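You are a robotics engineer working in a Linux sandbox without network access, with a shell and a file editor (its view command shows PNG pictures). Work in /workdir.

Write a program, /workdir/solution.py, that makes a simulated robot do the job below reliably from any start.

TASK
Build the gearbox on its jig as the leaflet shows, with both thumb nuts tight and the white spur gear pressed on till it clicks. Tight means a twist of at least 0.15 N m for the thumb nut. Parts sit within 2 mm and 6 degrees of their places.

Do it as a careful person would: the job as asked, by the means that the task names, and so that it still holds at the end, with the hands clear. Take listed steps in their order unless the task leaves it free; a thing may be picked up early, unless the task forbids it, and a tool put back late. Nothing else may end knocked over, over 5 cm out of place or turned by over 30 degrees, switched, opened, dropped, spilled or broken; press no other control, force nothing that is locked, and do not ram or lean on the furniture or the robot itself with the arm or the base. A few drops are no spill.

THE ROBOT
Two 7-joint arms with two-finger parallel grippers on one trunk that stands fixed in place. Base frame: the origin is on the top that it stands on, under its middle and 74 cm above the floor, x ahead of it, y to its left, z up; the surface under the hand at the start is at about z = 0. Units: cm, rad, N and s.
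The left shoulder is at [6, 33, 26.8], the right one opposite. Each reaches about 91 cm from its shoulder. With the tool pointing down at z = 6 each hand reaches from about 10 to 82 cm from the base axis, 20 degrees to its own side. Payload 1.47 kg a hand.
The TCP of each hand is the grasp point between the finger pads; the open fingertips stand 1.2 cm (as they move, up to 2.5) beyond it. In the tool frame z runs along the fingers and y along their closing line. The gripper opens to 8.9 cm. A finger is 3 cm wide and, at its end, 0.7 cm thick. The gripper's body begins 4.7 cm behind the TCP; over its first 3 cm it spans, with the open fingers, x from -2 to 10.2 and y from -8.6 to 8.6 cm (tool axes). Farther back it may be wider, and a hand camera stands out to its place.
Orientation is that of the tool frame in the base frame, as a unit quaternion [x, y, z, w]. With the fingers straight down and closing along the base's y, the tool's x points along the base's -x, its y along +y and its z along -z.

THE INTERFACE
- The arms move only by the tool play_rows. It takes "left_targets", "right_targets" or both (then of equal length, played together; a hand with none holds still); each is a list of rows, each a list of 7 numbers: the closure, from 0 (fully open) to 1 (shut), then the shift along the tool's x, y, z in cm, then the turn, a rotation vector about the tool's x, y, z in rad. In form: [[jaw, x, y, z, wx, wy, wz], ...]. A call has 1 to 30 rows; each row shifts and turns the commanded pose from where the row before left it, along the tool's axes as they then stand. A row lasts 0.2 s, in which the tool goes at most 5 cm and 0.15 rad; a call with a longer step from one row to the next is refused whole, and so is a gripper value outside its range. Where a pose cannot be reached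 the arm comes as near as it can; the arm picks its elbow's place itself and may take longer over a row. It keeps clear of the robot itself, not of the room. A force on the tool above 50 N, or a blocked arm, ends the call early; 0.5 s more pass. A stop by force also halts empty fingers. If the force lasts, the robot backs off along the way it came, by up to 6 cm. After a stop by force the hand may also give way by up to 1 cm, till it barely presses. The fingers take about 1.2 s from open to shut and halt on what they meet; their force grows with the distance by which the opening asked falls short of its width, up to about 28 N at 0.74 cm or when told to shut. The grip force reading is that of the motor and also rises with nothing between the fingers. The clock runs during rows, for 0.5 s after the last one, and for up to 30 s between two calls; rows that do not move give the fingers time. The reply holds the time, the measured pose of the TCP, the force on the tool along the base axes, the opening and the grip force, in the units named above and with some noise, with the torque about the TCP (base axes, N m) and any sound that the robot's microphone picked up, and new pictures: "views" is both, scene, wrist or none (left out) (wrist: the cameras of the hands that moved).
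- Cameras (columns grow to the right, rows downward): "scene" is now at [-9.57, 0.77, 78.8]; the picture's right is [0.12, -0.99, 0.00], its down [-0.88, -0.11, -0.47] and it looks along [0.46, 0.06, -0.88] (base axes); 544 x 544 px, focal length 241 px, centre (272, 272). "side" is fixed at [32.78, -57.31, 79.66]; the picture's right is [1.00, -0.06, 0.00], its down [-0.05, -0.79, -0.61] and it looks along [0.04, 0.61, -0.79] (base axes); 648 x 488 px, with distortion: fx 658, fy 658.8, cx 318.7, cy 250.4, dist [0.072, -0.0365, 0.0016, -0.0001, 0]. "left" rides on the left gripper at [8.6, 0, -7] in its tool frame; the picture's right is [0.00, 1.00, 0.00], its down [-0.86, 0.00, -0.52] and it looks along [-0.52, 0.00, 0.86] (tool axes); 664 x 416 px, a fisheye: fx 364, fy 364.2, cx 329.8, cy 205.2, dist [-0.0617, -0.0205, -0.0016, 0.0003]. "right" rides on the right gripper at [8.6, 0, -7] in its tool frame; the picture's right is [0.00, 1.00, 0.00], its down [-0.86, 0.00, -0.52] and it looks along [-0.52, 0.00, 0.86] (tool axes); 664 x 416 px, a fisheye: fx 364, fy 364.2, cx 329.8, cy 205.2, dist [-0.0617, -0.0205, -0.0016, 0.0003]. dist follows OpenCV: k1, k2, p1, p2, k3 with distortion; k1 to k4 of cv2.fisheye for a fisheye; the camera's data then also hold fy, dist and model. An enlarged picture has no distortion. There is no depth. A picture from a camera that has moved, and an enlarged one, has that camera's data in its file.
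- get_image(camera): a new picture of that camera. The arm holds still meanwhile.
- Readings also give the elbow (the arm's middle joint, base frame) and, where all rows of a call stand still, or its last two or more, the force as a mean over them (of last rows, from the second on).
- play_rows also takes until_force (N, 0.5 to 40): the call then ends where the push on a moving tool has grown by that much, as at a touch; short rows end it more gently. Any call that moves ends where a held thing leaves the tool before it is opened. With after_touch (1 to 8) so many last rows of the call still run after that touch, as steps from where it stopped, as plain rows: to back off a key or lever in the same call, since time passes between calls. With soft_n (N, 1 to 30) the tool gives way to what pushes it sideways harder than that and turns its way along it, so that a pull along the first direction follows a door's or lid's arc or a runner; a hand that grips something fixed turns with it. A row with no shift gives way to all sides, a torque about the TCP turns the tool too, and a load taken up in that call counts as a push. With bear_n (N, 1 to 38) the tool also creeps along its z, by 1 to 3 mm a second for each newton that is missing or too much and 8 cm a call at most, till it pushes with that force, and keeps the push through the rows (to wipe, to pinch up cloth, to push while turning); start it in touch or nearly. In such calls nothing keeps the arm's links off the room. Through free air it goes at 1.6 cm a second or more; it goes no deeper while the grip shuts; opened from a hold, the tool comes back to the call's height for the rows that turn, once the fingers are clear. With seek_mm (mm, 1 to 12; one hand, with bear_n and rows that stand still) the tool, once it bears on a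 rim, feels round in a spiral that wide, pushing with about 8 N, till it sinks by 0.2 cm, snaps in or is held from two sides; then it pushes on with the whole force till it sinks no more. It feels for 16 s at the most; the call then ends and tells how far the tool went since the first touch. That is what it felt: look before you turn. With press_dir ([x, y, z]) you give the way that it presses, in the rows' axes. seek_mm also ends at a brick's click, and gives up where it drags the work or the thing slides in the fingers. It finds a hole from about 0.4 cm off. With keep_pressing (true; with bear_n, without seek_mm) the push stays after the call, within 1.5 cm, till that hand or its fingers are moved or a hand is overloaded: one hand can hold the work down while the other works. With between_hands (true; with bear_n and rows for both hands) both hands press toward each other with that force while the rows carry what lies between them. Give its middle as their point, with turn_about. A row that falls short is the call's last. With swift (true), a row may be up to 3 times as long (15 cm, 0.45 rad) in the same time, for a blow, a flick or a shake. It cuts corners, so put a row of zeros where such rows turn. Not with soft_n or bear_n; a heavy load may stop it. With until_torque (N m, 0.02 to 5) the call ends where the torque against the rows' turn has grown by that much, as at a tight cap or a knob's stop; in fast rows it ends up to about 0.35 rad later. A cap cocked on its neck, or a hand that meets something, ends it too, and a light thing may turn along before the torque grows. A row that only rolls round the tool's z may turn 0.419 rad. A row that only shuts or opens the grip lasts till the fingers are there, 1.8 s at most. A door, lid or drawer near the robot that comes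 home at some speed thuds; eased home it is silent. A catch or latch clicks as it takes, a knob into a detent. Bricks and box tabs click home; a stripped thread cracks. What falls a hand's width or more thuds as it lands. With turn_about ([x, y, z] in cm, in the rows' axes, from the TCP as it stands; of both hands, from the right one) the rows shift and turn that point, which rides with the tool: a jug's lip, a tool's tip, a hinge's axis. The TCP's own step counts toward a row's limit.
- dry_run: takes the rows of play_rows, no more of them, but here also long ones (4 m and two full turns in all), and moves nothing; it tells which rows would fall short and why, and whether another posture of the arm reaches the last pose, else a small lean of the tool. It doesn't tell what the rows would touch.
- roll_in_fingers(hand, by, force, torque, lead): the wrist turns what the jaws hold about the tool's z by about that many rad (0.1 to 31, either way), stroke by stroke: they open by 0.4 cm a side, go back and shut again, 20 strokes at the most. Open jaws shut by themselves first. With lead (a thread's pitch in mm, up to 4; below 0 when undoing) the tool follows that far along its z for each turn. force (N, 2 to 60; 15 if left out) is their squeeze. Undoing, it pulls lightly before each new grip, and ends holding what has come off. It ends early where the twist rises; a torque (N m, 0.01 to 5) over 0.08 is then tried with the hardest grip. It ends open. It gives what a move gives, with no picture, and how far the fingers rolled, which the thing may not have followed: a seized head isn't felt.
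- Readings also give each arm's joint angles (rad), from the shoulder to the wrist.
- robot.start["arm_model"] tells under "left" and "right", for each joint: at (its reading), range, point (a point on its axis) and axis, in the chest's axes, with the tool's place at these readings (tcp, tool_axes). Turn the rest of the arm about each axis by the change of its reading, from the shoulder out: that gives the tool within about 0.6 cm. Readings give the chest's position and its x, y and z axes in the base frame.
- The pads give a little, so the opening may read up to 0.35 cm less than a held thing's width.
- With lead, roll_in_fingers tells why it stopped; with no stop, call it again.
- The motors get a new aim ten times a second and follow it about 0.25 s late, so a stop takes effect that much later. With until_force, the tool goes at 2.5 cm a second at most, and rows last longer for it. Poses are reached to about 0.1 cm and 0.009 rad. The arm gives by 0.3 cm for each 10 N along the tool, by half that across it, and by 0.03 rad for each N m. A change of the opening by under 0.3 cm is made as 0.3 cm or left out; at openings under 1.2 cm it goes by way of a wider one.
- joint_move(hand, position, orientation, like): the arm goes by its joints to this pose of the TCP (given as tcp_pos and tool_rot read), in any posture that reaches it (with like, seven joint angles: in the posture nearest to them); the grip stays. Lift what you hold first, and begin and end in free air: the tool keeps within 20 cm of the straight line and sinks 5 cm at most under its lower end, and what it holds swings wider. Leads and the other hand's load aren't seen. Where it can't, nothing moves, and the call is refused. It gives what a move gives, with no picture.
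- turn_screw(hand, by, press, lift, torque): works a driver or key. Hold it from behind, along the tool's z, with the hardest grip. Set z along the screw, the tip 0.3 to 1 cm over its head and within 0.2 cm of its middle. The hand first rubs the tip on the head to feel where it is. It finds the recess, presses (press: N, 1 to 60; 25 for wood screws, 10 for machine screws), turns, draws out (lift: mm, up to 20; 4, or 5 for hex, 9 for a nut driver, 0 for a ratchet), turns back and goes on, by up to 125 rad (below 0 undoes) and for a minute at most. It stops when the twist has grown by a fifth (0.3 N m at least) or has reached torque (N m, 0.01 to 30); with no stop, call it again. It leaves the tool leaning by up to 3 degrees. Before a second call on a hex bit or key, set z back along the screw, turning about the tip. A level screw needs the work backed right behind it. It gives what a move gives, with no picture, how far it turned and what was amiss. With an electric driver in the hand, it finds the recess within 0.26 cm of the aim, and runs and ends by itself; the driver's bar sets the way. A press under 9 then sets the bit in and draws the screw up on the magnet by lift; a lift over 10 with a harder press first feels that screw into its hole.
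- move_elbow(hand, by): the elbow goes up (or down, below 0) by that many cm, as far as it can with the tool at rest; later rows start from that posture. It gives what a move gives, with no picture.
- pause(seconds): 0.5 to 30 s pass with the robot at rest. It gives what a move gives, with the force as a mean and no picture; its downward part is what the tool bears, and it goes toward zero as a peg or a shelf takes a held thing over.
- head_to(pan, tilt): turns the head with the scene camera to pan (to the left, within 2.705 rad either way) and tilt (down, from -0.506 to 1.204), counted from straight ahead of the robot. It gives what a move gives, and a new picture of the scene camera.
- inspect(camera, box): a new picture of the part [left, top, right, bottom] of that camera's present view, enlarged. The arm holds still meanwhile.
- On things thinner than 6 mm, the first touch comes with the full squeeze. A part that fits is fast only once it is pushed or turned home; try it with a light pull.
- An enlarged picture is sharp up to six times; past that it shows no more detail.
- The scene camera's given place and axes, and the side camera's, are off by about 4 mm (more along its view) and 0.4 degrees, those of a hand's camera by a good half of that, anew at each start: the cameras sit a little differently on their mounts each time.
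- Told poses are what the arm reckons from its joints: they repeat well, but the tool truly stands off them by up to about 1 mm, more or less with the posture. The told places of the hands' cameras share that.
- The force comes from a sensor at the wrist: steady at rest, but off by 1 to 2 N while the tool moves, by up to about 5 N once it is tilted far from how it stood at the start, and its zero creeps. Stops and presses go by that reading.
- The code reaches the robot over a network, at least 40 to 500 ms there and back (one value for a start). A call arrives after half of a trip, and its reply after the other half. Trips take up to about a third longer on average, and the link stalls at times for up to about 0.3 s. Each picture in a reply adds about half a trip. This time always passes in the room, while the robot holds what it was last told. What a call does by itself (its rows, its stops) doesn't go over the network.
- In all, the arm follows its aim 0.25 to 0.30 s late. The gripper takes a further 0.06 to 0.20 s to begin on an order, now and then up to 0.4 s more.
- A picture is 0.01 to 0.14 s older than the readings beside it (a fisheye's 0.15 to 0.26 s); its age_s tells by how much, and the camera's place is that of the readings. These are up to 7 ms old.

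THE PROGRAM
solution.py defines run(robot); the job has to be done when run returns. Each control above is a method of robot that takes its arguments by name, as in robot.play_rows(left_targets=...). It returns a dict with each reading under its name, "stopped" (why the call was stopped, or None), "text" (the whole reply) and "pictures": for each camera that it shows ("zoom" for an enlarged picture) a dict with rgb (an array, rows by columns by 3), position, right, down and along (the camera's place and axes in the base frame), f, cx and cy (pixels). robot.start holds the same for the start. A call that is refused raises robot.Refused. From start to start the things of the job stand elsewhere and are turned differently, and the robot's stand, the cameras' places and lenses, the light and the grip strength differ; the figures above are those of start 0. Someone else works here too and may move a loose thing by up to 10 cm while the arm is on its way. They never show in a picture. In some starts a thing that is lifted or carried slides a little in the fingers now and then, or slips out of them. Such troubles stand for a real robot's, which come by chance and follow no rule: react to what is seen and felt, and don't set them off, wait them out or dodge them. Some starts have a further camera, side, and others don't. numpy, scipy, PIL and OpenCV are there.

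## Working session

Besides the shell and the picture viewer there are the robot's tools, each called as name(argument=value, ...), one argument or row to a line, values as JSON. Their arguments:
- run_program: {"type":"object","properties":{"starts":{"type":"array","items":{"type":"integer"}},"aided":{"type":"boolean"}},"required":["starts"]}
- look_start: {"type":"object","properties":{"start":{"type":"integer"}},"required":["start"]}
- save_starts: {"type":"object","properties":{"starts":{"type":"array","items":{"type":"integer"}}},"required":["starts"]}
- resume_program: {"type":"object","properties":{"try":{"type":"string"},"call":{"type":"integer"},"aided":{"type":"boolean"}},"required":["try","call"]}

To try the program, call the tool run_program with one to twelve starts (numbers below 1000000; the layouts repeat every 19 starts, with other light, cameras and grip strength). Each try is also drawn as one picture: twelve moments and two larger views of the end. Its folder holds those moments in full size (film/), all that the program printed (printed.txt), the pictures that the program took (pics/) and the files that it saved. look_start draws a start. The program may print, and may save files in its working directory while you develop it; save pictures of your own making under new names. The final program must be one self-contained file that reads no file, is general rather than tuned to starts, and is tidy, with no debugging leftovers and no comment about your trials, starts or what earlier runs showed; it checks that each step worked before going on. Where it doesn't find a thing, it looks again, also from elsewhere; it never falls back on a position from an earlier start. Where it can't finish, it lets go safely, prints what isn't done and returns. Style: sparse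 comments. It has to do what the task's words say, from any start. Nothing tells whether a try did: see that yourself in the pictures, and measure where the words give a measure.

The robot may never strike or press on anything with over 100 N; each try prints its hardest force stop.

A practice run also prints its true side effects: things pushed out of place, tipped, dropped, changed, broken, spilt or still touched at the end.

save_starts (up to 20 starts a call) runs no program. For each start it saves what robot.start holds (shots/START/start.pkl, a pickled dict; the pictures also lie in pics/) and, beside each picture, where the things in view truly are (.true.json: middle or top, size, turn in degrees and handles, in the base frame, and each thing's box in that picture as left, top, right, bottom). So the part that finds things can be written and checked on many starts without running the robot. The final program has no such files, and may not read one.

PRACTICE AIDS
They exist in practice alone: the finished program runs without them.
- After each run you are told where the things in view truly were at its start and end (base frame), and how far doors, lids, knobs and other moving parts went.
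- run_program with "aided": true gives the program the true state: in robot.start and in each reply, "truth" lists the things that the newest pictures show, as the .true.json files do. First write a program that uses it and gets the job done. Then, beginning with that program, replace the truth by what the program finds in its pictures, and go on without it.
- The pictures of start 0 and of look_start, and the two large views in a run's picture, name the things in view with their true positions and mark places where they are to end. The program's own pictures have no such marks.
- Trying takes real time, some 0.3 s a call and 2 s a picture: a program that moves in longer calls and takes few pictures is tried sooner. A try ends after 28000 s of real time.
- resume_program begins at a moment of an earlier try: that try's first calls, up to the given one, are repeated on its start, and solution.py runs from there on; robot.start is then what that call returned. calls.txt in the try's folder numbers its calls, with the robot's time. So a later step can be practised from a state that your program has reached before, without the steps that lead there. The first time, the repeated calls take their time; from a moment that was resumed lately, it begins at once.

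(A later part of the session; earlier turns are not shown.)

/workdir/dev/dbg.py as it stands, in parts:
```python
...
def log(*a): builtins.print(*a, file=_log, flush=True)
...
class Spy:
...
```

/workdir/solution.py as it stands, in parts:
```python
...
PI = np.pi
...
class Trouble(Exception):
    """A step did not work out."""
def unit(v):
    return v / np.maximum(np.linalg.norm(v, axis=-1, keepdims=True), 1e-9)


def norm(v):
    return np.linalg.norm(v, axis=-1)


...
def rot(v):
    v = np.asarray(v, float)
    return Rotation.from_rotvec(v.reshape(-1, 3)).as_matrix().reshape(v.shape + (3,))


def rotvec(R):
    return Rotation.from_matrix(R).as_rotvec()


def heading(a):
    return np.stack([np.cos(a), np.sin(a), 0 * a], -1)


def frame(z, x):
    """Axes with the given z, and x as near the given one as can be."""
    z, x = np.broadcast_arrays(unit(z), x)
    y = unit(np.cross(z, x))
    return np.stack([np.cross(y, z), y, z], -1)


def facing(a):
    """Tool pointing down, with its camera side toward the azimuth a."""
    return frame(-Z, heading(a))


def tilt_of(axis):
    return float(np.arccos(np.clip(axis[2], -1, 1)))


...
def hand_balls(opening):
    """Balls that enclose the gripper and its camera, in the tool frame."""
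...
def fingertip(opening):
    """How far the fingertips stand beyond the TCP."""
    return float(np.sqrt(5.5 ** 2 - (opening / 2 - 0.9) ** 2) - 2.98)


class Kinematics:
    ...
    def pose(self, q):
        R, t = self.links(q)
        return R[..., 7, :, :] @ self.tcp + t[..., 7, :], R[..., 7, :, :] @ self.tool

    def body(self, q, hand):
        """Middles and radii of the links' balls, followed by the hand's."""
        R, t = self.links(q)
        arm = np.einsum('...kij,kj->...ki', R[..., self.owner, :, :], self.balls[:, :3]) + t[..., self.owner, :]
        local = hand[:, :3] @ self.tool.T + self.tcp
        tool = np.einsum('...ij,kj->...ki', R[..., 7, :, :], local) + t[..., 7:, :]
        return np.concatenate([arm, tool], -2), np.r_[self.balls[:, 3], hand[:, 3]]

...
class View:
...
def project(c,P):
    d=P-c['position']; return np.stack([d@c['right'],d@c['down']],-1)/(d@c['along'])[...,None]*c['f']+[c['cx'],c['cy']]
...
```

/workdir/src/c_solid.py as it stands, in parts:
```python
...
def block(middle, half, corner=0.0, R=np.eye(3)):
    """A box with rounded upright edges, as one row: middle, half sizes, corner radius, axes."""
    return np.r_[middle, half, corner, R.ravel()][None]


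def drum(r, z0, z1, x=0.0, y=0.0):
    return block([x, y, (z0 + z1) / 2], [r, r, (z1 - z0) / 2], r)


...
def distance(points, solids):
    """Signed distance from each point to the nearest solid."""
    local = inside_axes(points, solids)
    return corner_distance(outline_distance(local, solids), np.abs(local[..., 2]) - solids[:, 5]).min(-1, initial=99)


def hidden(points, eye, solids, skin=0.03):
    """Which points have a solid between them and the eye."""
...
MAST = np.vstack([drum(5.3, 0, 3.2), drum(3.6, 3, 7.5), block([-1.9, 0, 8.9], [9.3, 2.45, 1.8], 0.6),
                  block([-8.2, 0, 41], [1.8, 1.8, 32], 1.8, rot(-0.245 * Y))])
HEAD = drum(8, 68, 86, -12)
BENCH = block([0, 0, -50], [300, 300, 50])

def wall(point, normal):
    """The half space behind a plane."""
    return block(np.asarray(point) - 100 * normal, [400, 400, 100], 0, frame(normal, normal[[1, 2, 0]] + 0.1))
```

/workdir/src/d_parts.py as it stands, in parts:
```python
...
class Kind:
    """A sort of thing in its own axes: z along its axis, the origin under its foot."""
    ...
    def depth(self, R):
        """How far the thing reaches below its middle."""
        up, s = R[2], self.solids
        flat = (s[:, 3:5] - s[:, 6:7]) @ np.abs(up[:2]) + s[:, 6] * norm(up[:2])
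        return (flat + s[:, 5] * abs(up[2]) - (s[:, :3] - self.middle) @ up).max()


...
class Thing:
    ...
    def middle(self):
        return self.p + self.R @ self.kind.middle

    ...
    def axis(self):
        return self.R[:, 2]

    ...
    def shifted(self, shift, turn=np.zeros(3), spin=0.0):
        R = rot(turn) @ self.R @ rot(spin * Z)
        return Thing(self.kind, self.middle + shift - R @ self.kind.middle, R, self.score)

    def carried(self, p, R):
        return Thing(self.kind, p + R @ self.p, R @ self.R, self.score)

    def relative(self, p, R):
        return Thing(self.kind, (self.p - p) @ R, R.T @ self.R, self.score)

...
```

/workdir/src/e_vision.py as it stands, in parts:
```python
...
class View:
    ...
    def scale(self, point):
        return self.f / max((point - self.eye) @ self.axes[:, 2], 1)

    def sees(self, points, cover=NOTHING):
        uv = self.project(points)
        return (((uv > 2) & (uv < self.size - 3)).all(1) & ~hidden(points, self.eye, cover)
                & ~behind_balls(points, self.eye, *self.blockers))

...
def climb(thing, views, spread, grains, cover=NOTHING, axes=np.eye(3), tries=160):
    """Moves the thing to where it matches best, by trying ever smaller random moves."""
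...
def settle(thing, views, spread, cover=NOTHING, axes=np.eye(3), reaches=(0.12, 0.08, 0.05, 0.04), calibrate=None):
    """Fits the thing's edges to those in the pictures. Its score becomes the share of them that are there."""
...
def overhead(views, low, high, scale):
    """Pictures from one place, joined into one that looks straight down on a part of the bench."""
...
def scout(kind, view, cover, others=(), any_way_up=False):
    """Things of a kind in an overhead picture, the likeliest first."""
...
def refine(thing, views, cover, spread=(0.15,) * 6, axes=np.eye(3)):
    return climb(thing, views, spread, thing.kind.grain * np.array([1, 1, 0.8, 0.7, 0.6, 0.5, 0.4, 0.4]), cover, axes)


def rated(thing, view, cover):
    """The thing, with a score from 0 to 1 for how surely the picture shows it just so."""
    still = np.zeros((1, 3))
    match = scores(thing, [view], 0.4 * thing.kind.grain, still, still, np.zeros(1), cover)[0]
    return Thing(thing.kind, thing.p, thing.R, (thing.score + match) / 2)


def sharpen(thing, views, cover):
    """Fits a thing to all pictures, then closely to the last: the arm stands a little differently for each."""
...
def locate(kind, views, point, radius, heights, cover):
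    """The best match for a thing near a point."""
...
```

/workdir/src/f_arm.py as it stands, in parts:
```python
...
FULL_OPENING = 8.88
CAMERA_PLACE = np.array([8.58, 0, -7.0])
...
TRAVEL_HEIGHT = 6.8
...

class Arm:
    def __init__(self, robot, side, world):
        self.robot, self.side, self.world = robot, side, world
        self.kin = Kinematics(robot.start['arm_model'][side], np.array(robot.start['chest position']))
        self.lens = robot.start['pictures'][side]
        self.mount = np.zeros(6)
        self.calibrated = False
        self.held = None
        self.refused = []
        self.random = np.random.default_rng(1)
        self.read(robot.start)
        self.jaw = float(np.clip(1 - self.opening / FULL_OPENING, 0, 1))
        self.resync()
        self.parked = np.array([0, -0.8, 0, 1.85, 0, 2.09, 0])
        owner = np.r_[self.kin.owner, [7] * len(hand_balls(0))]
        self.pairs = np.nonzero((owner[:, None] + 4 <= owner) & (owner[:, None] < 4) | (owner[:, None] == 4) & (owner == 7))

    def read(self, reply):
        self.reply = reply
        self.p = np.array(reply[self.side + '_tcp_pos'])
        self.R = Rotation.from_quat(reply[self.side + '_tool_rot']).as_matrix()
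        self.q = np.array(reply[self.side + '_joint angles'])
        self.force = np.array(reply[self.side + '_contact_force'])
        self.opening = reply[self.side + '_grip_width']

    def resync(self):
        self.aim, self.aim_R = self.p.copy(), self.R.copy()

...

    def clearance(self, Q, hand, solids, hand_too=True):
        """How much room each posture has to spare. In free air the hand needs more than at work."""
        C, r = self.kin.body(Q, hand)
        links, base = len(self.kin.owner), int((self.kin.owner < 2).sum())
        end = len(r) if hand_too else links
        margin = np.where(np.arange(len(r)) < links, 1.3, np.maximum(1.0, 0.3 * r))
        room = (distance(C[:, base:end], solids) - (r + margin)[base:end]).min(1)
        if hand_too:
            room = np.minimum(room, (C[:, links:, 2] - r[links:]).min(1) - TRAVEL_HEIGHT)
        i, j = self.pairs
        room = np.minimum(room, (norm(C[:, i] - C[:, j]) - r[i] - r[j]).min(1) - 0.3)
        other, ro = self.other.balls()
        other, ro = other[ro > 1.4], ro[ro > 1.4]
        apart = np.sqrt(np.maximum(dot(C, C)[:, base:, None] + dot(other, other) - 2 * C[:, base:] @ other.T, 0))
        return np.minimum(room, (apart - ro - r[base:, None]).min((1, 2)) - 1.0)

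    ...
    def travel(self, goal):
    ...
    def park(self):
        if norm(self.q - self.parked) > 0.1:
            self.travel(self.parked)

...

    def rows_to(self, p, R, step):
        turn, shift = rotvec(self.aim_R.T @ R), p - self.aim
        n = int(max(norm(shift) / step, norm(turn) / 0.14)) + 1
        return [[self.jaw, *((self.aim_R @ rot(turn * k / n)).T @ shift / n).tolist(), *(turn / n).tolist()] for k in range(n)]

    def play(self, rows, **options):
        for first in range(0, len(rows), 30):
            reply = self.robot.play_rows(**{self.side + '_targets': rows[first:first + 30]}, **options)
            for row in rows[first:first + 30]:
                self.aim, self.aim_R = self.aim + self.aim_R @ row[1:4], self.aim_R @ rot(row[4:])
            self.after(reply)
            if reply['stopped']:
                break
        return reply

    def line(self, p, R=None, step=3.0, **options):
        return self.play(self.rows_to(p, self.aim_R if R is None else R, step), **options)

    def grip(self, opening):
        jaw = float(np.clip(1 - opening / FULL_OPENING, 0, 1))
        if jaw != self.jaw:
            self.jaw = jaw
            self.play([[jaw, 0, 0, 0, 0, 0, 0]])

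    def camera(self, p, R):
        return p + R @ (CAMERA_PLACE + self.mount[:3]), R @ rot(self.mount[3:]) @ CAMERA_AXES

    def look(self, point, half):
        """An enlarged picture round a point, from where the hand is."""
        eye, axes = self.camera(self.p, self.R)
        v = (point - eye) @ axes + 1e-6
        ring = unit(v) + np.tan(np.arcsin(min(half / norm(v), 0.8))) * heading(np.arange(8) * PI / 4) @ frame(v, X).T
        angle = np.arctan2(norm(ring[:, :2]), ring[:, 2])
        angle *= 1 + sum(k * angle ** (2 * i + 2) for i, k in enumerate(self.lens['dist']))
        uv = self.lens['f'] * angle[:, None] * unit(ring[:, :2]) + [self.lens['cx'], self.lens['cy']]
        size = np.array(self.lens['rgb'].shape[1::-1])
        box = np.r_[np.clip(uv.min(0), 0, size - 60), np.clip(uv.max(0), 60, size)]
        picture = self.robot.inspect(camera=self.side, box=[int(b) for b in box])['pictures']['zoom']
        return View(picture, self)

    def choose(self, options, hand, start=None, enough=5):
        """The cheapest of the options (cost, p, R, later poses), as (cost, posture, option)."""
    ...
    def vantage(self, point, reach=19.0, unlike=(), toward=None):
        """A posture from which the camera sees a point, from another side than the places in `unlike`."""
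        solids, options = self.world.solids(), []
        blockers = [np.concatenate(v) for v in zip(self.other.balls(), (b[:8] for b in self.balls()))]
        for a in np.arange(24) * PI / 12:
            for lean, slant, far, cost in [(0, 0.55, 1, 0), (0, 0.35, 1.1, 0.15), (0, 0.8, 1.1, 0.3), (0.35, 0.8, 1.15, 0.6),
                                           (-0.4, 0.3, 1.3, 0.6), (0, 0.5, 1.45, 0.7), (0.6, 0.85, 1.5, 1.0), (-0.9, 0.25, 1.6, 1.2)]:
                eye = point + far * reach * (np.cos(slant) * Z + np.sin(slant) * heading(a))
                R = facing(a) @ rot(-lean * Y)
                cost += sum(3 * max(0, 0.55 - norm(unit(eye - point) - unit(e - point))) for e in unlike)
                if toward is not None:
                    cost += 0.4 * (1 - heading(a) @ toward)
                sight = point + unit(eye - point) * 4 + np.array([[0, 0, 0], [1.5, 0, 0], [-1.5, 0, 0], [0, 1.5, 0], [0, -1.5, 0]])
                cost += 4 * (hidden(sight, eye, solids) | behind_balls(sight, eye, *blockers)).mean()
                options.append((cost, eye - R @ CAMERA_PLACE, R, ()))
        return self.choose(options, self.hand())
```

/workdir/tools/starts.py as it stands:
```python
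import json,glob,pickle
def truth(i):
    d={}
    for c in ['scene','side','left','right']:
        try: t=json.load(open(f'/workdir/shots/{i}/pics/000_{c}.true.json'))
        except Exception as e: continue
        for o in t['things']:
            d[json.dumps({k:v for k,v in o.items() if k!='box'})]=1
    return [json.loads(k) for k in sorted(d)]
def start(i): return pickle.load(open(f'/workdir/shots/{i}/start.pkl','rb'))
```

```bash
cd /workdir; cat > src/g_bench.py <<'EOF'


# ---------------------------------------------------------------- what is on the bench

KIT = {BLOCK: 1, BOARD: 1, PLATE: 1, IDLER: 1, OUTPUT: 1, SPUR: 1, BEARING: 6, NUT: 2, INPUT: 1}
# Scores from which a thing counts as possibly and as surely seen from afar, and as seen from close by.
MAYBE = {BLOCK: 1.0, BOARD: 1.0, PLATE: 0.7, IDLER: 0.3, OUTPUT: 0.25, SPUR: 0.6, BEARING: 0.6, NUT: 0.8, INPUT: 0.5}
SURELY = {BLOCK: 0, BOARD: 0, PLATE: 1.0, IDLER: 0.55, OUTPUT: 0.5, SPUR: 0.78, BEARING: 0.95, NUT: 1.05, INPUT: 0.66}
CLOSE = {PLATE: 0.6, IDLER: 0.5, OUTPUT: 0.5, SPUR: 0.5, BEARING: 0.58, NUT: 0.66, INPUT: 0.5}
EXAMINED = 2.0


def solids_of(things):
    return np.vstack([NOTHING] + [t.solids() for t in things])


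class Bench:
    def __init__(self):
        self.room, self.leaflets, self.jig, self.built = [], [], None, []
        self.leads = {kind: [] for kind in KIT}
        self.mistaken = []
        self.spots = self.unseen = None

    def fixed(self):
        return np.vstack([MAST, BENCH, *self.room, solids_of(self.leaflets), solids_of([self.jig] if self.jig else [])])

    def solids(self):
        return np.r_[HEAD, self.fixed(), solids_of(self.built)]

    def wanted(self, kind):
        return KIT[kind] - sum(t.kind is kind for t in self.built)

    def loose(self):
        return [t for kind, leads in self.leads.items() for t in leads[:self.wanted(kind)]]

    def missing(self):
        return [kind for kind, leads in self.leads.items()
                if SURELY[kind] and sum(t.score > SURELY[kind] for t in leads) < self.wanted(kind)]

    def clutter(self, near, reach, but=None):
        """The solids within reach of a point."""
        solids = np.r_[self.solids(), solids_of(t for t in self.loose() if t is not but)]
        return solids[[distance(near, s[None]) < reach for s in solids]]

    def support(self, near, reach):
        """The highest place at which a thing may lie near a point."""
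        tops = [t.solids()[:2, [2, 5]].sum(1).max() for t in [self.jig] + self.built
                if distance(near * [1, 1, 0] + Z, t.solids()) < reach + 5 * (t is not self.jig)]
        return max(tops + [1.5])

    def forget(self, lead):
        self.leads[lead.kind] = [t for t in self.leads[lead.kind] if t is not lead]

    def remember(self, thing):
        """Notes a thing seen from close by, in place of what was guessed of it."""
        known = Thing(thing.kind, thing.p, thing.R, EXAMINED)
        self.leads[thing.kind] = [known] + [t for t in self.leads[thing.kind] if norm(t.middle - thing.middle) > 1.9]
        return known

    def set_out(self, jig):
        """Marks out the work area: the jig is screwed to the bench, in a corner of the room."""
        self.jig = jig
        self.room = [wall(jig.p + 57.5 * Y, -Y), wall(jig.p + 44 * X, -X)]
        spots = jig.p * [1, 1, 0] + [[x, y, 0.6] for x in np.arange(-32.0, 37, 2) for y in np.arange(-42.0, 43, 2)]
        self.spots = spots[distance(spots, np.r_[MAST, BASES]) > 0.8]
        self.unseen = np.ones(len(self.spots), bool)

    def rest(self, thing, eye):
        """Slides a thing along the line of sight to where it lies on what is there."""
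        below = [self.jig] + self.built + [t for t in self.loose() if not t.kind.round and t.kind is not thing.kind]
        solids, ray = np.r_[BENCH, solids_of(below)], (eye - thing.middle) / (eye - thing.middle)[2]
        low = thing.shifted((thing.kind.depth(thing.R) - thing.middle[2]) * ray)
        balls = low.balls()
        for up in np.arange(0, 7 if thing.kind.round else 1.5, 0.1) if thing.kind not in (BLOCK, BOARD) else ():
            if (distance(balls[:, :3] + up * ray, solids) - balls[:, 3]).min() > -0.25:
                return low.shifted((up + 0.2 * (up > 0)) * ray)
        return low

    def absorb(self, view, any_way_up):
        """Renews the leads in all that an overhead picture shows."""
        cover = np.r_[MAST, solids_of(self.leaflets)]

        def shown(points):
            u, v = np.clip(view.project(points).astype(int), 0, view.size - 1).T
            return view.sees(points, cover) & view.covered[v, u]

        def coincide(a, b, within):
            return norm(view.project(a.middle) - view.project(b.middle)) < within * view.scale(a.middle)

        for kind, old in self.leads.items():
            if not self.wanted(kind):
                self.leads[kind] = []
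                continue
            known = [t for t in self.built + self.mistaken if t.kind is kind]
            known += [Thing(PLATE, self.jig.p + 2 * Z)] * (kind is PLATE)
            new = [self.rest(t, view.eye) for t in scout(kind, view, cover, self.loose(), any_way_up)
                   if t.score > MAYBE[kind] and not any(coincide(t, k, 1.3) for k in known)]
            kept = [t for t in old if not shown(t.middle + 0.5 * kind.size * heading(np.arange(6.0))).all()
                    or t.score == EXAMINED and any(coincide(t, n, 0.5) for n in new)]
            self.leads[kind] = []
            for thing in sorted(kept + new, key=lambda t: -t.score):
                if not any(coincide(thing, t, 1.5) for t in self.leads[kind]):
                    self.leads[kind].append(thing)
        self.unseen &= ~shown(self.spots) & ~hidden(self.spots, np.array([0, self.jig.p[1], 80]), solids_of(self.leaflets))

    def lying_on(self, thing):
        """Loose parts that would come along if the thing were lifted."""
        balls = thing.balls()
        swept = np.vstack([balls[:, :3] + up * Z for up in np.arange(0.5, 6, 0.5)])
        return [t for t in self.loose() if t is not thing and t.kind in CLOSE and t.score > SURELY[t.kind]
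                and (distance(swept, t.solids()) - np.tile(balls[:, 3], 11)).min() < -0.1]

    def free_spots(self, near):
        """Bare places on the bench, the handiest first."""
        spots = self.spots[~self.unseen & (np.abs(self.spots - self.jig.p) < [20, 26, 9]).all(1)]
        room = distance(spots, np.r_[self.clutter(self.jig.p, 60), BASES][2:] if False else
                        np.r_[MAST, BASES, solids_of([self.jig] + self.leaflets + self.loose())])
        cost = 0.04 * norm(spots - near) - np.minimum(room, 7) + 0.4 * np.maximum(14 - distance(spots, np.r_[MAST, BASES]), 0)
        return spots[np.argsort(cost)[:12]] * [1, 1, 0]
EOF
python3 - <<'EOF'
s=open('/workdir/src/g_bench.py').read()
s=s.replace("""np.r_[self.clutter(self.jig.p, 60), BASES][2:] if False else
                        np.r_[MAST""","np.r_[MAST")
open('/workdir/src/g_bench.py','w').write(s)
s=open('/workdir/src/c_solid.py').read()
s=s.replace("BENCH = block(","BASES = np.vstack([drum(6.4, 0, 1.5, 6, y) for y in (-33, 33)])\nBENCH = block(")
open('/workdir/src/c_solid.py','w').write(s)
EOF
cat > src/h_plan.py <<'EOF'


# ---------------------------------------------------------------- planning grasps

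# Where a part can be held: radius, height on its axis, and how far the fingertips reach past that point.
# It goes into the gearbox by the first hold; the second serves to turn it upright.
HOLDS = {BEARING: [(1.1, 0.5, 0.2)], NUT: [(0.98, 0.75, 0.45)], PLATE: [(2.2, 0.55, 0.3)],
         OUTPUT: [(0.4, 3.6, 0.5), (2.69, 1.2, 0.5)], IDLER: [(0.4, 3.6, 0.5), (2.69, 2.2, 0.5)],
         INPUT: [(0.4, 4.1, 0.8), (1.19, 2.2, 0.5)], SPUR: [(0.85, 1.15, 0.4), (2.36, 0.3, 0.25)]}
# How far above its seat a part first meets the gearbox, and how far above it the fingers can let go.
ENTRY = {BEARING: 0.5, OUTPUT: 0.6, IDLER: 0.9, INPUT: 0.9, PLATE: 2.3, NUT: 1.2, SPUR: 1.1}
LET_GO = {BEARING: 0.27, OUTPUT: 0, IDLER: 0, INPUT: 0, PLATE: 0, NUT: 0.6, SPUR: 0.1}
OVER_GEARBOX = 9.4


def spare(balls, p, R, solids):
    """The room round some balls in the tool frame, for one tool pose or an array of them."""
    return (distance(balls[:, :3] @ R.swapaxes(-1, -2) + p[..., None, :], solids) - balls[:, 3]).min(-1)


def above(arm, hand, p, R, least=0.0):
    """The first place straight above a pose at which the hand counts as being in free air."""
    wide = hand + np.outer(np.maximum(1.0, 0.3 * hand[:, 3]) + 0.15, [0, 0, 0, 1])
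    up = max(least, TRAVEL_HEIGHT + 0.2 - ((hand[:, :3] @ R.T + p)[:, 2] - hand[:, 3]).min()) + np.arange(0, 16.0)
    free = spare(wide, p + up[:, None] * Z, R, arm.world.solids()) > 0
    return p + up[free.argmax()] * Z


def spins(kind):
    return rot(np.arange(0, 2 * PI, PI / 12 if kind.round else PI)[:, None] * Z)


def seatings(held, hold, seat, solids):
    """Tool poses that put a held part on its seat with the hand clear, as (cost, p, R)."""
    kind, width = held.kind, 2 * HOLDS[held.kind][hold][0]
    if hold or tilt_of(-held.axis) > (0.14 if kind is SPUR else 0.9):
        return []
    R = seat.R @ spins(kind) @ held.R.T
    p = seat.p - R @ held.p
    balls = np.r_[hand_balls(width), hand_balls(width + 0.9)]
    room = spare(balls, p + LET_GO[kind] * Z, R, solids)
    sideways = spare(balls, p + (LET_GO[kind] + 0.7) * Z, R, solids)
    return [(0.8 * max(0.5 - s, 0), *pose) for r, s, *pose in zip(room, sideways, p, R) if r > -0.04]


def plan_seating(arm, held, hold, seat, start=None):
    hand = np.r_[hand_balls(2 * HOLDS[held.kind][hold][0]), held.balls()]
    options = [(cost, above(arm, hand, p, R, OVER_GEARBOX - seat.p[2]), R, [(p, R)])
               for cost, p, R in seatings(held, hold, seat, arm.world.solids())]
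    return arm.choose(options, hand, start)


def settings(held, hold):
    """Attitudes in which a held part can be set down on the bench, as (cost, tool axes, tool place over the spot)."""
    kind, balls = held.kind, hand_balls(2 * HOLDS[held.kind][hold][0] + 0.4)
    upright = held.R.T if kind not in (BEARING, NUT) or held.axis[2] < 0 else rot(PI * X) @ held.R.T
    for lean in np.arange(0, 2.7, 0.13):
        for sign in (1, -1):
            R = rot(sign * lean * upright[:, 1]) @ upright
            p = kind.depth(R @ held.R) * Z - R @ held.middle
            if R[2, 2] < -0.35 and spare(balls, p, R, BENCH) > 0.1:
                return lean, p, R
    return None


def grips(kind):
    """Ways to take a part, as (cost, hold, place along it, pitch, shift along the tool's x, reach, opening)."""
    for hold, (radius, _, reach) in enumerate(HOLDS[kind]):
        for along in (0,) if kind.round else (0, -1.8, 1.8, -3.6, 3.6):
            for pitch in np.array([0, 0.2, 0.4, 0.6, 0.8, 1.05, 1.3, 1.6, 1.9] if kind.round else [0, 0.2, 0.4]):
                for sign in (1, -1) if pitch else (1,):
                    for shift in (0, -0.8, 0.8) if kind.round else (0,):
                        for less in (0, 0.25) if reach > 0.35 else (0,):
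                            for gap in (1.4, 0.7):
                                cost = (2 * hold + 0.1 * abs(along) + 1.2 * pitch + 0.45 * abs(shift) + 1.6 * less
                                        + 0.5 * (1.4 - gap))
                                yield cost, hold, along, sign * pitch, shift, reach - less, 2 * radius + gap


class Grasp:
    def __init__(self, hold, opening, direct, p, R):
        self.hold, self.opening, self.direct, self.p, self.R = hold, opening, direct, p, R
        self.near = p - 2.5 * R[:, 2]

    def balls(self, kind):
        return np.r_[hand_balls(self.opening), hand_balls(2 * HOLDS[kind][self.hold][0] + 0.2)]

    def room(self, kind, solids):
        way = np.array([self.p, self.p - 1.2 * self.R[:, 2], self.near, self.near + 2 * Z, self.near + 5 * Z])
        return spare(self.balls(kind), way, self.R, solids).min()


def plan_grasp(arm, thing, seat, failed=(), seen_from=None):
    """The best grasp of a part that is to go on its seat, or without a seat to be set down, as (cost, posture, grasp)."""
    kind, bench = thing.kind, arm.world
    clutter = bench.clutter(thing.middle, kind.size + 14, thing)
    best, lying = (np.inf, None, None), Thing(kind, np.zeros(3))
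    upright = thing.R @ spins(kind)
    for cost, hold, along, pitch, shift, reach, opening in sorted(grips(kind)):
        if cost + 0.3 > best[0]:
            break
        radius, height, _ = HOLDS[kind][hold]
        tool = facing(np.array(0.0 if kind.round else PI / 2)) @ rot(pitch * Y)
        tcp = np.array([0, along, height]) + tool @ [shift, 0, reach - fingertip(2 * radius)]
        R, p = upright @ tool, thing.p + upright @ tcp
        balls = Grasp(hold, opening, False, tcp, tool).balls(kind)
        room = spare(balls, p, R, clutter)
        usable = (R[:, 2, 2] < -0.35) & (room > 0.04)
        if not usable.any() or spare(balls, tcp, tool, lying.solids()) < -0.02:
            continue
        held = lying.relative(tcp, tool)
        direct = seat is not None and bool(seatings(held, hold, seat, bench.solids()))
        if not direct:
            setting = settings(held, hold)
            if setting is None or setting[0] > max(tilt_of(thing.axis) - 0.4, 0.3):
                continue
            cost += 2.5 * (seat is not None) + 2 * setting[0]
        options, hand = [], hand_balls(opening)
        for k in np.nonzero(usable)[0] if cost + 0.3 < best[0] else ():
            grasp = Grasp(hold, opening, direct, p[k], R[k])
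            sideways = Grasp(hold, opening, direct, p[k] + 0.6 * Z, R[k]).room(kind, clutter)
            extra = 0.7 * tilt_of(-R[k][:, 2]) ** 2 + 2.5 * max(0.7 - sideways, 0) + 2 * abs(R[k][2, 1]) ** 2
            extra += sum(2 * np.exp(-norm(rotvec(f.R.T @ R[k])) ** 2 / 0.3) for f in failed if norm(f.p - p[k]) < 3)
            if grasp.room(kind, clutter) > 0.04 and cost + extra < best[0]:
                high = above(arm, hand, grasp.near, R[k])
                if seen_from is not None:
                    extra += max(0, 0.45 - norm(unit(high + R[k] @ CAMERA_PLACE - thing.middle) - unit(seen_from - thing.middle)))
                options.append((cost + extra, high, R[k], [(grasp.near, R[k]), (p[k], R[k])], grasp))
        total, q, option = arm.choose(options, hand)
        if total < best[0]:
            best = total, q, option[4]
    return best
EOF
cat > src/i_job.py <<'EOF'


# ---------------------------------------------------------------- the job

STEPS = ([(BEARING, y, 2.4) for y in POCKETS]
         + [(OUTPUT, POCKETS[0], 2.5), (IDLER, POCKETS[1], 2.5), (INPUT, POCKETS[2], 2.5), (PLATE, 0.0, 5.4)]
         + [(BEARING, y, 5.8) for y in POCKETS] + [(NUT, y, 6.3) for y in POSTS] + [(SPUR, POCKETS[2], 6.6)])
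NUT_TORQUE, NUT_LEAD = 0.2, 1.0


def describe(step):
    kind, y, z = step
    place = dict(zip(POCKETS + POSTS, ('output', 'idler', 'input', 'right', 'left')))[y]
    return '%s %s bearing' % ('lower' if z < 4 else 'upper', place) if kind is BEARING else (place + ' ') * (kind is NUT) + kind.name


class Job:
    def __init__(self, robot):
        self.robot, self.bench = robot, Bench()
        self.arms = [Arm(robot, side, self.bench) for side in ('left', 'right')]
        self.arms[0].other, self.arms[1].other = self.arms[::-1]
        self.arm = None
        self.scene_error = np.zeros(3)
        self.failed = []

    # ---- getting to know the bench

    def stow(self):
        """Lifts both arms out of the way without their going any farther out than they are."""
        middles, radii = (np.concatenate(v) for v in zip(*(a.kin.body(q, a.hand()) for a in self.arms for q in (a.q, a.parked))))
        ends = (middles + radii[:, None]).max(0) + 1.4
        self.bench.room = [wall(ends * Y, -Y), wall(ends * X, -X), block([80, 0, 0], [55, 200, min(a.p[2] for a in self.arms) - 3.5])]
        for arm in sorted(self.arms, key=lambda a: -abs(a.p[1])):
            arm.park()
            arm.stowed = True

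    def scene(self, box=None):
        reply = self.robot.get_image(camera='scene') if box is None else self.robot.inspect(camera='scene', box=box)
        view = View(next(iter(reply['pictures'].values())))
        view.eye += self.scene_error
        middles, radii = (np.concatenate(v) for v in zip(*(a.balls() for a in self.arms)))
        view.blockers = middles, radii - 0.5
        return view

    def find_jig(self):
        for pan in (None, 0.0, 0.6, -0.6):
            if pan is not None:
                self.robot.head_to(pan=pan, tilt=1.1)
            wide = self.scene()
            found = scout(JIG, overhead([wide], [0, -70], [75, 70], 4), MAST)
            if found and found[0].score > 0.75:
                jig = found[0].shifted(found[0].p[2] / (found[0].middle - wide.eye)[2] * (wide.eye - found[0].middle))
                self.bench.set_out(jig)
                self.find_leaflets(wide)
                return
        raise Trouble('the jig was not found')

    def find_leaflets(self, wide):
        """The gearbox's leaflet stands behind the jig, and that of the next job to its right."""
        self.bench.leaflets = []
        for y in (0, -64):
            start = Thing(LEAFLET, self.bench.jig.p * [1, 1, 0] + [22, y, 0])
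            leaflet = climb(start, [wide], [3, 7, 0, 0, 0, 0.08], [2.5, 2.5, 2, 1.5, 1.2, 1, 0.8, 0.6, 0.5, 0.5], tries=400)
            self.bench.leaflets += [leaflet.shifted(-X)] if leaflet.score > 0.4 else [start.shifted([-5, s, 0]) for s in (-10, 10)]

    def use(self, arm):
        """Makes an arm the working one. The first time, it learns its camera's place by turning it over the jig."""
        arm.other.park()
        self.arm = arm
        if arm.jig is not None:
            return arm
        jig, bench = self.bench.jig, self.bench
        arm.grip(FULL_OPENING)
        options = [(0.3 * k, jig.p + (12 + 4 * k) * Z + 3 * k * unit((jig.p - arm.kin.shoulder) * [1, 1, 0]), facing(a), ())
                   for k in range(3) for a in np.arange(8) * PI / 4]
        q = arm.choose(options, arm.hand())[1]
        if q is None:
            raise Trouble('the %s arm cannot get over the jig' % arm.side)
        views = []
        for roll in np.array([-2.3, -0.77, 0.77, 2.3]) * (1 if arm.q[6] < 0 else -1):
            turned = np.r_[q[:6], roll]
            if arm.clearance(turned[None], arm.hand(), bench.solids())[0] > 0:
                arm.travel(turned)
                views.append(arm.look(jig.p + 2.9 * Z, 9.5))
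        ways = [refine(jig.shifted(0, a * Z), views, NOTHING, [0.5, 0.5, 0, 0, 0, 0.03]) for a in (0, PI)]
        jig = settle(max(ways, key=lambda t: t.score), views, [1, 1, 0, 0.003, 0.003, 0.1],
                     reaches=(0.4, 0.25, 0.15, 0.1, 0.07, 0.05, 0.04, 0.04), calibrate=arm)
        if jig.score < 0.25:
            raise Trouble('the %s camera does not make out the jig' % arm.side)
        arm.jig = jig
        if arm.other.jig is None:
            bench.jig = jig
        return arm

    def survey(self, any_way_up=True):
        """Looks the whole work area over with the head camera, in enlarged pieces."""
        bench = self.bench
        for arm in self.arms:
            arm.park()
        wide = self.scene()
        self.find_leaflets(wide)
        low, high = bench.spots.min(0), bench.spots.max(0)
        size, views = (high - low) / 3, [wide]
        for i, j in np.ndindex(3, 3):
            corners = low + size * (np.array([[0, 0, 0], [0, 1, 0], [1, 0, 0], [1, 1, 0]]) + [i, j, 0])
            uv = wide.project(corners)
            box = np.r_[np.clip(uv.min(0) - 3, 0, wide.size - 40), np.clip(uv.max(0) + 3, 40, wide.size)]
            views.append(self.scene([int(b) for b in box]))
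        seen = refine(bench.jig, [overhead(views, bench.jig.p - 16, bench.jig.p + 16, 16)], NOTHING, [0.5, 0.5, 0, 0, 0, 0])
        if not bench.built:
            self.scene_error += bench.jig.p - seen.p
            for view in views:
                view.eye += bench.jig.p - seen.p
        bench.unseen[:] = True
        bench.absorb(overhead(views, low, high, 16), any_way_up)

    def by_nearness(self, point):
        return sorted(self.arms, key=lambda a: abs(norm((a.kin.shoulder - point)[:2]) - 40) + 12 * (a is not self.arm))

    def view_of(self, point, half, reach=19.0, arms=None, unlike=()):
        """A picture of a place by a hand camera, or None if neither can be brought there."""
        for arm in arms or self.by_nearness(point):
            if arm.vantage(point, reach, unlike)[1] is not None:
                self.use(arm).travel(arm.vantage(point, reach, unlike)[1])
                return arm.look(point, half)
        return None

    def glance(self, point, any_way_up=True):
        view = self.view_of(point, 15, 29)
        if view is not None:
            self.bench.absorb(overhead([view], point - 17, point + 17, 16), any_way_up)

    def sweep(self, kinds, any_way_up=True):
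        """Looks with the hand cameras where the head camera did not see, as long as one of the kinds is missing."""
        bench = self.bench
        while bench.unseen.any() and set(kinds) & set(bench.missing()):
            spots = bench.spots[bench.unseen]
            likely = np.exp(-norm(spots - bench.jig.p) / 15)
            point = spots[((norm(spots[:, None] - spots) < 9) @ likely).argmax()]
            self.glance(point, any_way_up)
            bench.unseen &= norm(bench.spots - point) > 4.5

    def find(self, kind):
        """A lead to a loose part, looked for ever more thoroughly."""
        bench = self.bench

        def uncover():
            for spur in bench.leads[SPUR][:kind is not SPUR]:
                self.set_aside(spur)
                self.survey()

        def everywhere():
            bench.unseen[:] = True
            self.sweep([kind])

        for search in (None, self.survey, lambda: self.sweep([kind]), uncover, everywhere):
            if search:
                search()
            leads = [t for t in bench.leads[kind] if t.score > SURELY[kind]]
            if leads:
                return max(leads, key=lambda t: min(t.score, SURELY[kind] + 0.25) - 0.002 * norm(t.p - bench.jig.p))
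            if search == self.survey and kind not in (NUT, BEARING):
                for lead in bench.leads[kind][:2]:
                    thing = self.examine(lead)
                    if thing:
                        return thing
        for lead in bench.leads[kind][:6]:
            thing = self.examine(lead)
            if thing:
                return thing
        raise Trouble('no loose %s was found' % kind.name)

    def examine(self, lead, arms=None):
        """The part as a hand camera finds it near a lead, or None."""
        bench, kind = self.bench, lead.kind
        eyes = []
        for _ in range(2):
            view = self.view_of(lead.middle, kind.size + 2.3, 19 if kind.round else 23, arms, eyes)
            if view is None:
                break
            eyes.append(view.eye)
            cover = np.r_[MAST, solids_of([bench.jig] + bench.built)]
            thing = locate(kind, [view], lead.middle, 2.2, (0, bench.support(lead.middle, 3)), cover)
            if thing.score > CLOSE[kind] and all(t.kind is not kind or norm(t.middle - thing.middle) > 1 for t in bench.built):
                bench.forget(lead)
                self.last_view = view
                return bench.remember(thing)
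            if thing.score < CLOSE[kind] - 0.15:
                break
        bench.forget(lead)
        if lead.score < SURELY[kind] + 0.1:
            bench.mistaken.append(lead)
        return None

    # ---- taking parts

    def seat(self, arm, step):
        kind, y, z = step
        jig = arm.jig or self.bench.jig
        return Thing(kind, jig.p + jig.R @ [0, y, z], jig.R)

    def best_grasp(self, thing, step, seen_from=None):
        """The arm to take a part with, its posture above it and the grasp."""
        best = np.inf, None, None, None
        for arm in self.by_nearness(thing.middle):
            extra = 0.7 * (arm is not self.arm) + 0.5 * (arm.jig is None)
            if extra + 0.8 < best[0]:
                seat = step and self.seat(arm, step)
                cost, q, grasp = plan_grasp(arm, thing, seat, self.failed, seen_from)
                if q is not None and grasp.direct:
                    cost += 0.5 * min(plan_seating(arm, thing.relative(grasp.p, grasp.R), 0, seat, q)[0], 8)
                if cost + extra < best[0]:
                    best = cost + extra, arm, q, grasp
        return best[1:]

    def take(self, lead, step):
        """Picks up the part at a lead and lifts it into free air."""
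        bench, kind = self.bench, lead.kind
        thing = self.examine(lead, [a for a in self.best_grasp(lead, step)[:1] if a])
        if thing is None:
            self.glance(lead.middle)
            raise Trouble('the %s is not where it was' % kind.name)
        for other in bench.lying_on(thing) if step else ():
            self.set_aside(other)
            return self.take(thing, step)
        views = [self.last_view]
        for _ in range(3):
            arm, q, grasp = self.best_grasp(thing, step, views[0].eye if len(views) == 1 else None)
            if arm is None:
                raise Stuck(thing)
            self.use(arm).grip(grasp.opening)
            arm.travel(q)
            views.append(arm.look(thing.middle, kind.size + 1.5))
            cover = np.r_[MAST, solids_of([bench.jig] + bench.built)]
            seen = sharpen(thing, [views[0], views[-1]], cover)
            if seen.score < CLOSE[kind] - 0.08:
                raise Trouble('the %s is no longer there' % kind.name)
            swing = rot(np.cross(thing.axis, seen.axis)) if kind.round else seen.R @ thing.R.T
            grasp = Grasp(grasp.hold, grasp.opening, grasp.direct, seen.middle + swing @ (grasp.p - thing.middle), swing @ grasp.R)
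            if kind.round and tilt_of(thing.axis) + tilt_of(seen.axis) < 0.12:
                grasp = Grasp(grasp.hold, grasp.opening, grasp.direct, grasp.p, arm.aim_R)
            bench.forget(thing)
            thing = bench.remember(seen)
            if norm(rotvec(swing)) < 0.25 and grasp.room(kind, bench.clutter(thing.middle, kind.size + 14, thing)) > -0.05:
                return self.close_on(arm, thing, grasp)
        raise Trouble('no steady view of the %s' % kind.name)

    def close_on(self, arm, thing, grasp):
        kind, high, high_R = thing.kind, arm.aim.copy(), arm.aim_R.copy()
        radius, height, _ = HOLDS[kind][grasp.hold]
        rows = arm.rows_to([(grasp.near, 0.5), (grasp.p, 0.15)], grasp.R)
        touched = arm.play(rows, until_force=4.5)['stopped']
        if not touched or norm(arm.p - grasp.p) < 0.15:
            arm.grip(0)
            if abs(arm.opening - 2 * radius + 0.1) < 0.3:
                arm.held, arm.hold = centred(thing.relative(arm.p, arm.R), height), grasp.hold
                self.bench.forget(thing)
                out = thing.axis if tilt_of(thing.axis) < 0.8 and kind is INPUT else Z
                rows = arm.rows_to([(arm.aim + out, 0.2), (arm.aim + out + 2 * Z, 0.5)], arm.aim_R)
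                if not arm.play(rows, until_force=12)['stopped']:
                    arm.line(above(arm, arm.hand(), arm.aim, arm.aim_R), step=1.5)
                    return arm
                arm.line(grasp.p, step=0.3, until_force=5)
                arm.held = None
            arm.grip(grasp.opening)
        self.failed.append(grasp)
        arm.line(grasp.near, step=1)
        arm.line(high, high_R)
        self.glance(thing.middle)
        raise Trouble('the grasp of the %s failed' % kind.name)

    def check_hold(self, arm, half=None):
        """Sees how the part sits in the fingers. Returns the picture."""
        thing = arm.held.carried(arm.p, arm.R)
        view = arm.look(thing.middle, half or thing.kind.size + 1)
        for wide in (1, 3):
            spread = np.array([0.15 * wide, 0.02, 0.15 * wide, 0.02, 0.08 * wide, 0.02])
            seen = refine(thing, [view], NOTHING, spread, arm.R)
            seen = rated(settle(seen, [view], spread * 1.5, NOTHING, arm.R), view, NOTHING)
            if seen.score > 0.55:
                break
        if seen.score > 0.35:
            arm.held = seen.relative(arm.p, arm.R)
        return view

    def put_down(self, arm):
        """Sets the held part on a bare place, as nearly upright as the grasp allows."""
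        self.check_hold(arm)
        held, hand = arm.held, arm.hand()
        _, p, R = settings(held, arm.hold) or (0, (held.kind.depth(arm.R @ held.R) * Z - arm.R @ held.middle), arm.R)
        turns = rot(np.arange(12)[:, None] * PI / 6 * Z)
        options = []
        for n, spot in enumerate(self.bench.free_spots(arm.p)):
            clutter = self.bench.clutter(spot, 25)
            for low, axes in zip(spot + turns @ p, turns @ R):
                if spare(hand, low + 0.5 * Z, axes, clutter) > 0.3:
                    options.append((0.1 * n, above(arm, hand, low, axes), axes, [(low, axes)]))
        _, q, option = arm.choose(options, hand)
        if q is None:
            raise Trouble('no place to put the %s down' % held.kind.name)
        arm.travel(q)
        (low, R), high = option[3][0], option[1]
        arm.play(arm.rows_to([(low + 1.2 * Z, 0.5), (low - 0.4 * Z, 0.1)], R), until_force=3)
        self.bench.remember(held.carried(arm.p, arm.R))
        arm.release()
        arm.line(arm.aim - 2.5 * R[:, 2], step=0.7)
        arm.line(above(arm, arm.hand(), arm.aim, R))

    def set_aside(self, lead):
        self.put_down(self.take(lead, None))

    # ---- putting parts in

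    def assembly(self, arm, view):
        """Fits the gearbox as built so far to a picture, to make up for how the arm stands."""
        parts = [Thing(JIG, np.zeros(3))] + [Thing(kind, [0, y, z]) for kind, y, z in STEPS[:len(self.bench.built)]]
        edges = [np.c_[t.kind.edges[:, :3] + t.p, t.kind.edges[:, 3:]] for t in parts if t.kind in (JIG, PLATE, BEARING)]
        whole = Thing(Kind('gearbox', [t.solids() for t in parts], edges, [JIG.paint], []), arm.jig.p, arm.jig.R)
        cover = solids_of([arm.held.carried(arm.p, arm.R)] if arm.held else [])
        seen = settle(whole, [view], [0.06, 0.06, 0.02, 0, 0, 0.003], cover, reaches=(0.12, 0.08, 0.05))
        return Thing(JIG, seen.p, seen.R) if seen.score > 0.3 else arm.jig

    def line_up(self, arm, step, offset):
        """The tool pose that puts the held part on its seat, from a picture of both."""
        kind, y, z = step
        view = self.check_hold(arm, kind.size + (2.5 if kind.round else 0.5))
        jig = self.assembly(arm, view)
        now = arm.R @ arm.held.R
        if kind.round:
            R = frame(jig.axis, now[:, 0]) @ arm.held.R.T
        else:
            R = frame(jig.axis, jig.R[:, 0] * np.sign(now[:, 0] @ jig.R[:, 0])) @ arm.held.R.T
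        return jig.p + jig.R @ [offset[0], y + offset[1], z] - R @ arm.held.p, R

    def insert(self, arm, step):
        """Brings the held part down on its seat. False if it cannot go in the way it is held."""
        kind, y, z = step
        clear = max(ENTRY[kind], (7.7 if y > 0 else 6.7) - z if kind is BEARING and z > 4 else 0)
        for n, offset in enumerate(0.12 * np.array([[0, 0], [0, 0], [1, 0], [-1, 0], [0, 1], [0, -1], [1, 1], [-1, -1]])):
            if n == 0:
                self.check_hold(arm)
                _, q, option = plan_seating(arm, arm.held, arm.hold, self.seat(arm, step))
                if q is None:
                    return False
                arm.travel(q)
                p, R = option[3][0]
                high = option[1]
            if n == 0 and high[2] > p[2] + clear + 1.5:
                arm.line(p + (clear + 1.2) * Z, R, step=0.5, until_force=5)
            p, R = self.line_up(arm, step, offset)
            if spare(hand_balls(arm.opening), p + (LET_GO[kind] + 0.12) * Z, R, self.bench.solids()) < 0 or \
                    kind is SPUR and tilt_of(-R[:, 2]) > 0.2:
                arm.line(high, step=1)
                return False
            arm.line(p + (clear + 0.6) * Z, R, step=0.4, until_force=5)
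            arm.line(p - 0.15 * Z, R, step=0.1, until_force=3.5)
            enough = p[2] + LET_GO[kind] + (0.13 if kind is BEARING else 0.22)
            if arm.p[2] > enough:
                arm.jiggle(arm.held, 0.12 if kind.round else 0.01)
            if arm.p[2] < enough:
                return True
            arm.line(p + (clear + 1.2) * Z, R, step=0.4)
        arm.line(high, step=1)
        return False

    def press_bearing(self, arm, step):
        """Pushes a released bearing home with the fingertips, one each side of its bore."""
        seat = self.seat(arm, step).p
        R = frame(-Z, arm.R[:, 0])
        top = seat + (BEARING.height + fingertip(1.2)) * Z
        arm.line(arm.aim + 1.5 * Z, step=0.7)
        arm.line(top + 1.0 * Z, R, step=0.5, until_force=5)
        arm.grip(1.25)
        arm.line(top - 0.3 * Z, step=0.1, until_force=5)
        if arm.p[2] > top[2] + 0.12:
            arm.bear(14)
        return arm.p[2] < top[2] + 0.14

    def press_spur(self, arm):
        for force in (20, 28, 36):
            if any(word in arm.bear(force)['text'].partition('heard')[2] for word in ('snap', 'click')):
                return True
        return False

    def tighten(self, arm, step):
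        """Runs a released nut down its stud and tightens it."""
        seat, hand = self.seat(arm, step).p, hand_balls(3.0)
        low = seat + (fingertip(2) + 0.85) * Z
        arm.grip(3.0)
        arm.line(above(arm, hand, arm.aim, arm.aim_R), step=1)
        options = [(0, above(arm, hand, low, facing(a)), facing(a), [(low, facing(a + turn)) for turn in (0, 0.8, 0, -0.8)])
                   for a in np.arange(12) * PI / 6]
        _, q, option = arm.choose(options, hand)
        if q is None:
            raise Trouble('no room to turn the nut')
        arm.travel(q)
        jig = self.assembly(arm, arm.look(seat, 6))
        low = jig.p + jig.R @ [0, step[1], low[2] - seat[2] + step[2]]
        if arm.line(low, step=0.25, until_force=4.5)['stopped']:
            return False
        for _ in range(6):
            reply = arm.roll(25, NUT_TORQUE, NUT_LEAD)
            if reply['stopped']:
                return 'torque asked' in reply['stopped'] and arm.p[2] < low[2] - 0.35
        return False

    def in_place(self, arm, step):
        """Looks whether a part sits on its seat."""
        kind, y, z = step
        view = arm.look(self.seat(arm, step).middle, kind.size + (2.5 if kind.round else 0.5))
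        jig = self.assembly(arm, view)
        seat, cover = Thing(kind, jig.p + jig.R @ [0, y, z], jig.R), solids_of([jig] + self.bench.built)
        seen = refine(seat, [view], cover, [0.05, 0.05, 0.1] + [0.04 if kind.round else 0.01] * 3)
        seen = rated(settle(seen, [view], [0.04, 0.04, 0.3, 0.1, 0.1, 0.1], cover), view, cover)
        return seen.score > 0.4 and norm(seen.p - seat.p) < 0.25 and seen.axis @ seat.axis > np.cos(0.1)

    def mount(self, step):
        kind = step[0]
        arm = self.take(self.find(kind), step)
        if not self.insert(arm, step):
            self.put_down(arm)
            raise Trouble('the %s had to be set down' % kind.name)
        done = kind is not SPUR or self.press_spur(arm)
        arm.release()
        if kind is BEARING:
            done = self.press_bearing(arm, step)
        if kind is NUT:
            done = self.tighten(arm, step)
        arm.line(arm.aim + 1.5 * Z, step=0.5)
        arm.line(above(arm, arm.hand(), arm.aim, arm.aim_R, 12.5 - arm.aim[2] + 3 * (step[2] > 4)))
        if not (self.in_place(arm, step) and done):
            raise Trouble('the %s is not in its place' % kind.name)
        self.bench.built.append(self.seat(arm, step))

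    def recover(self):
        """Empties the hands and brings them into free air."""
        for arm in self.arms:
            if arm.held is not None and arm.opening > 0.3:
                arm.line(above(arm, arm.hand(), arm.aim, arm.aim_R), step=1)
                self.put_down(arm)
            arm.held = None
            arm.line(above(arm, arm.hand(), arm.aim, arm.aim_R), step=1)

    def build(self):
        self.stow()
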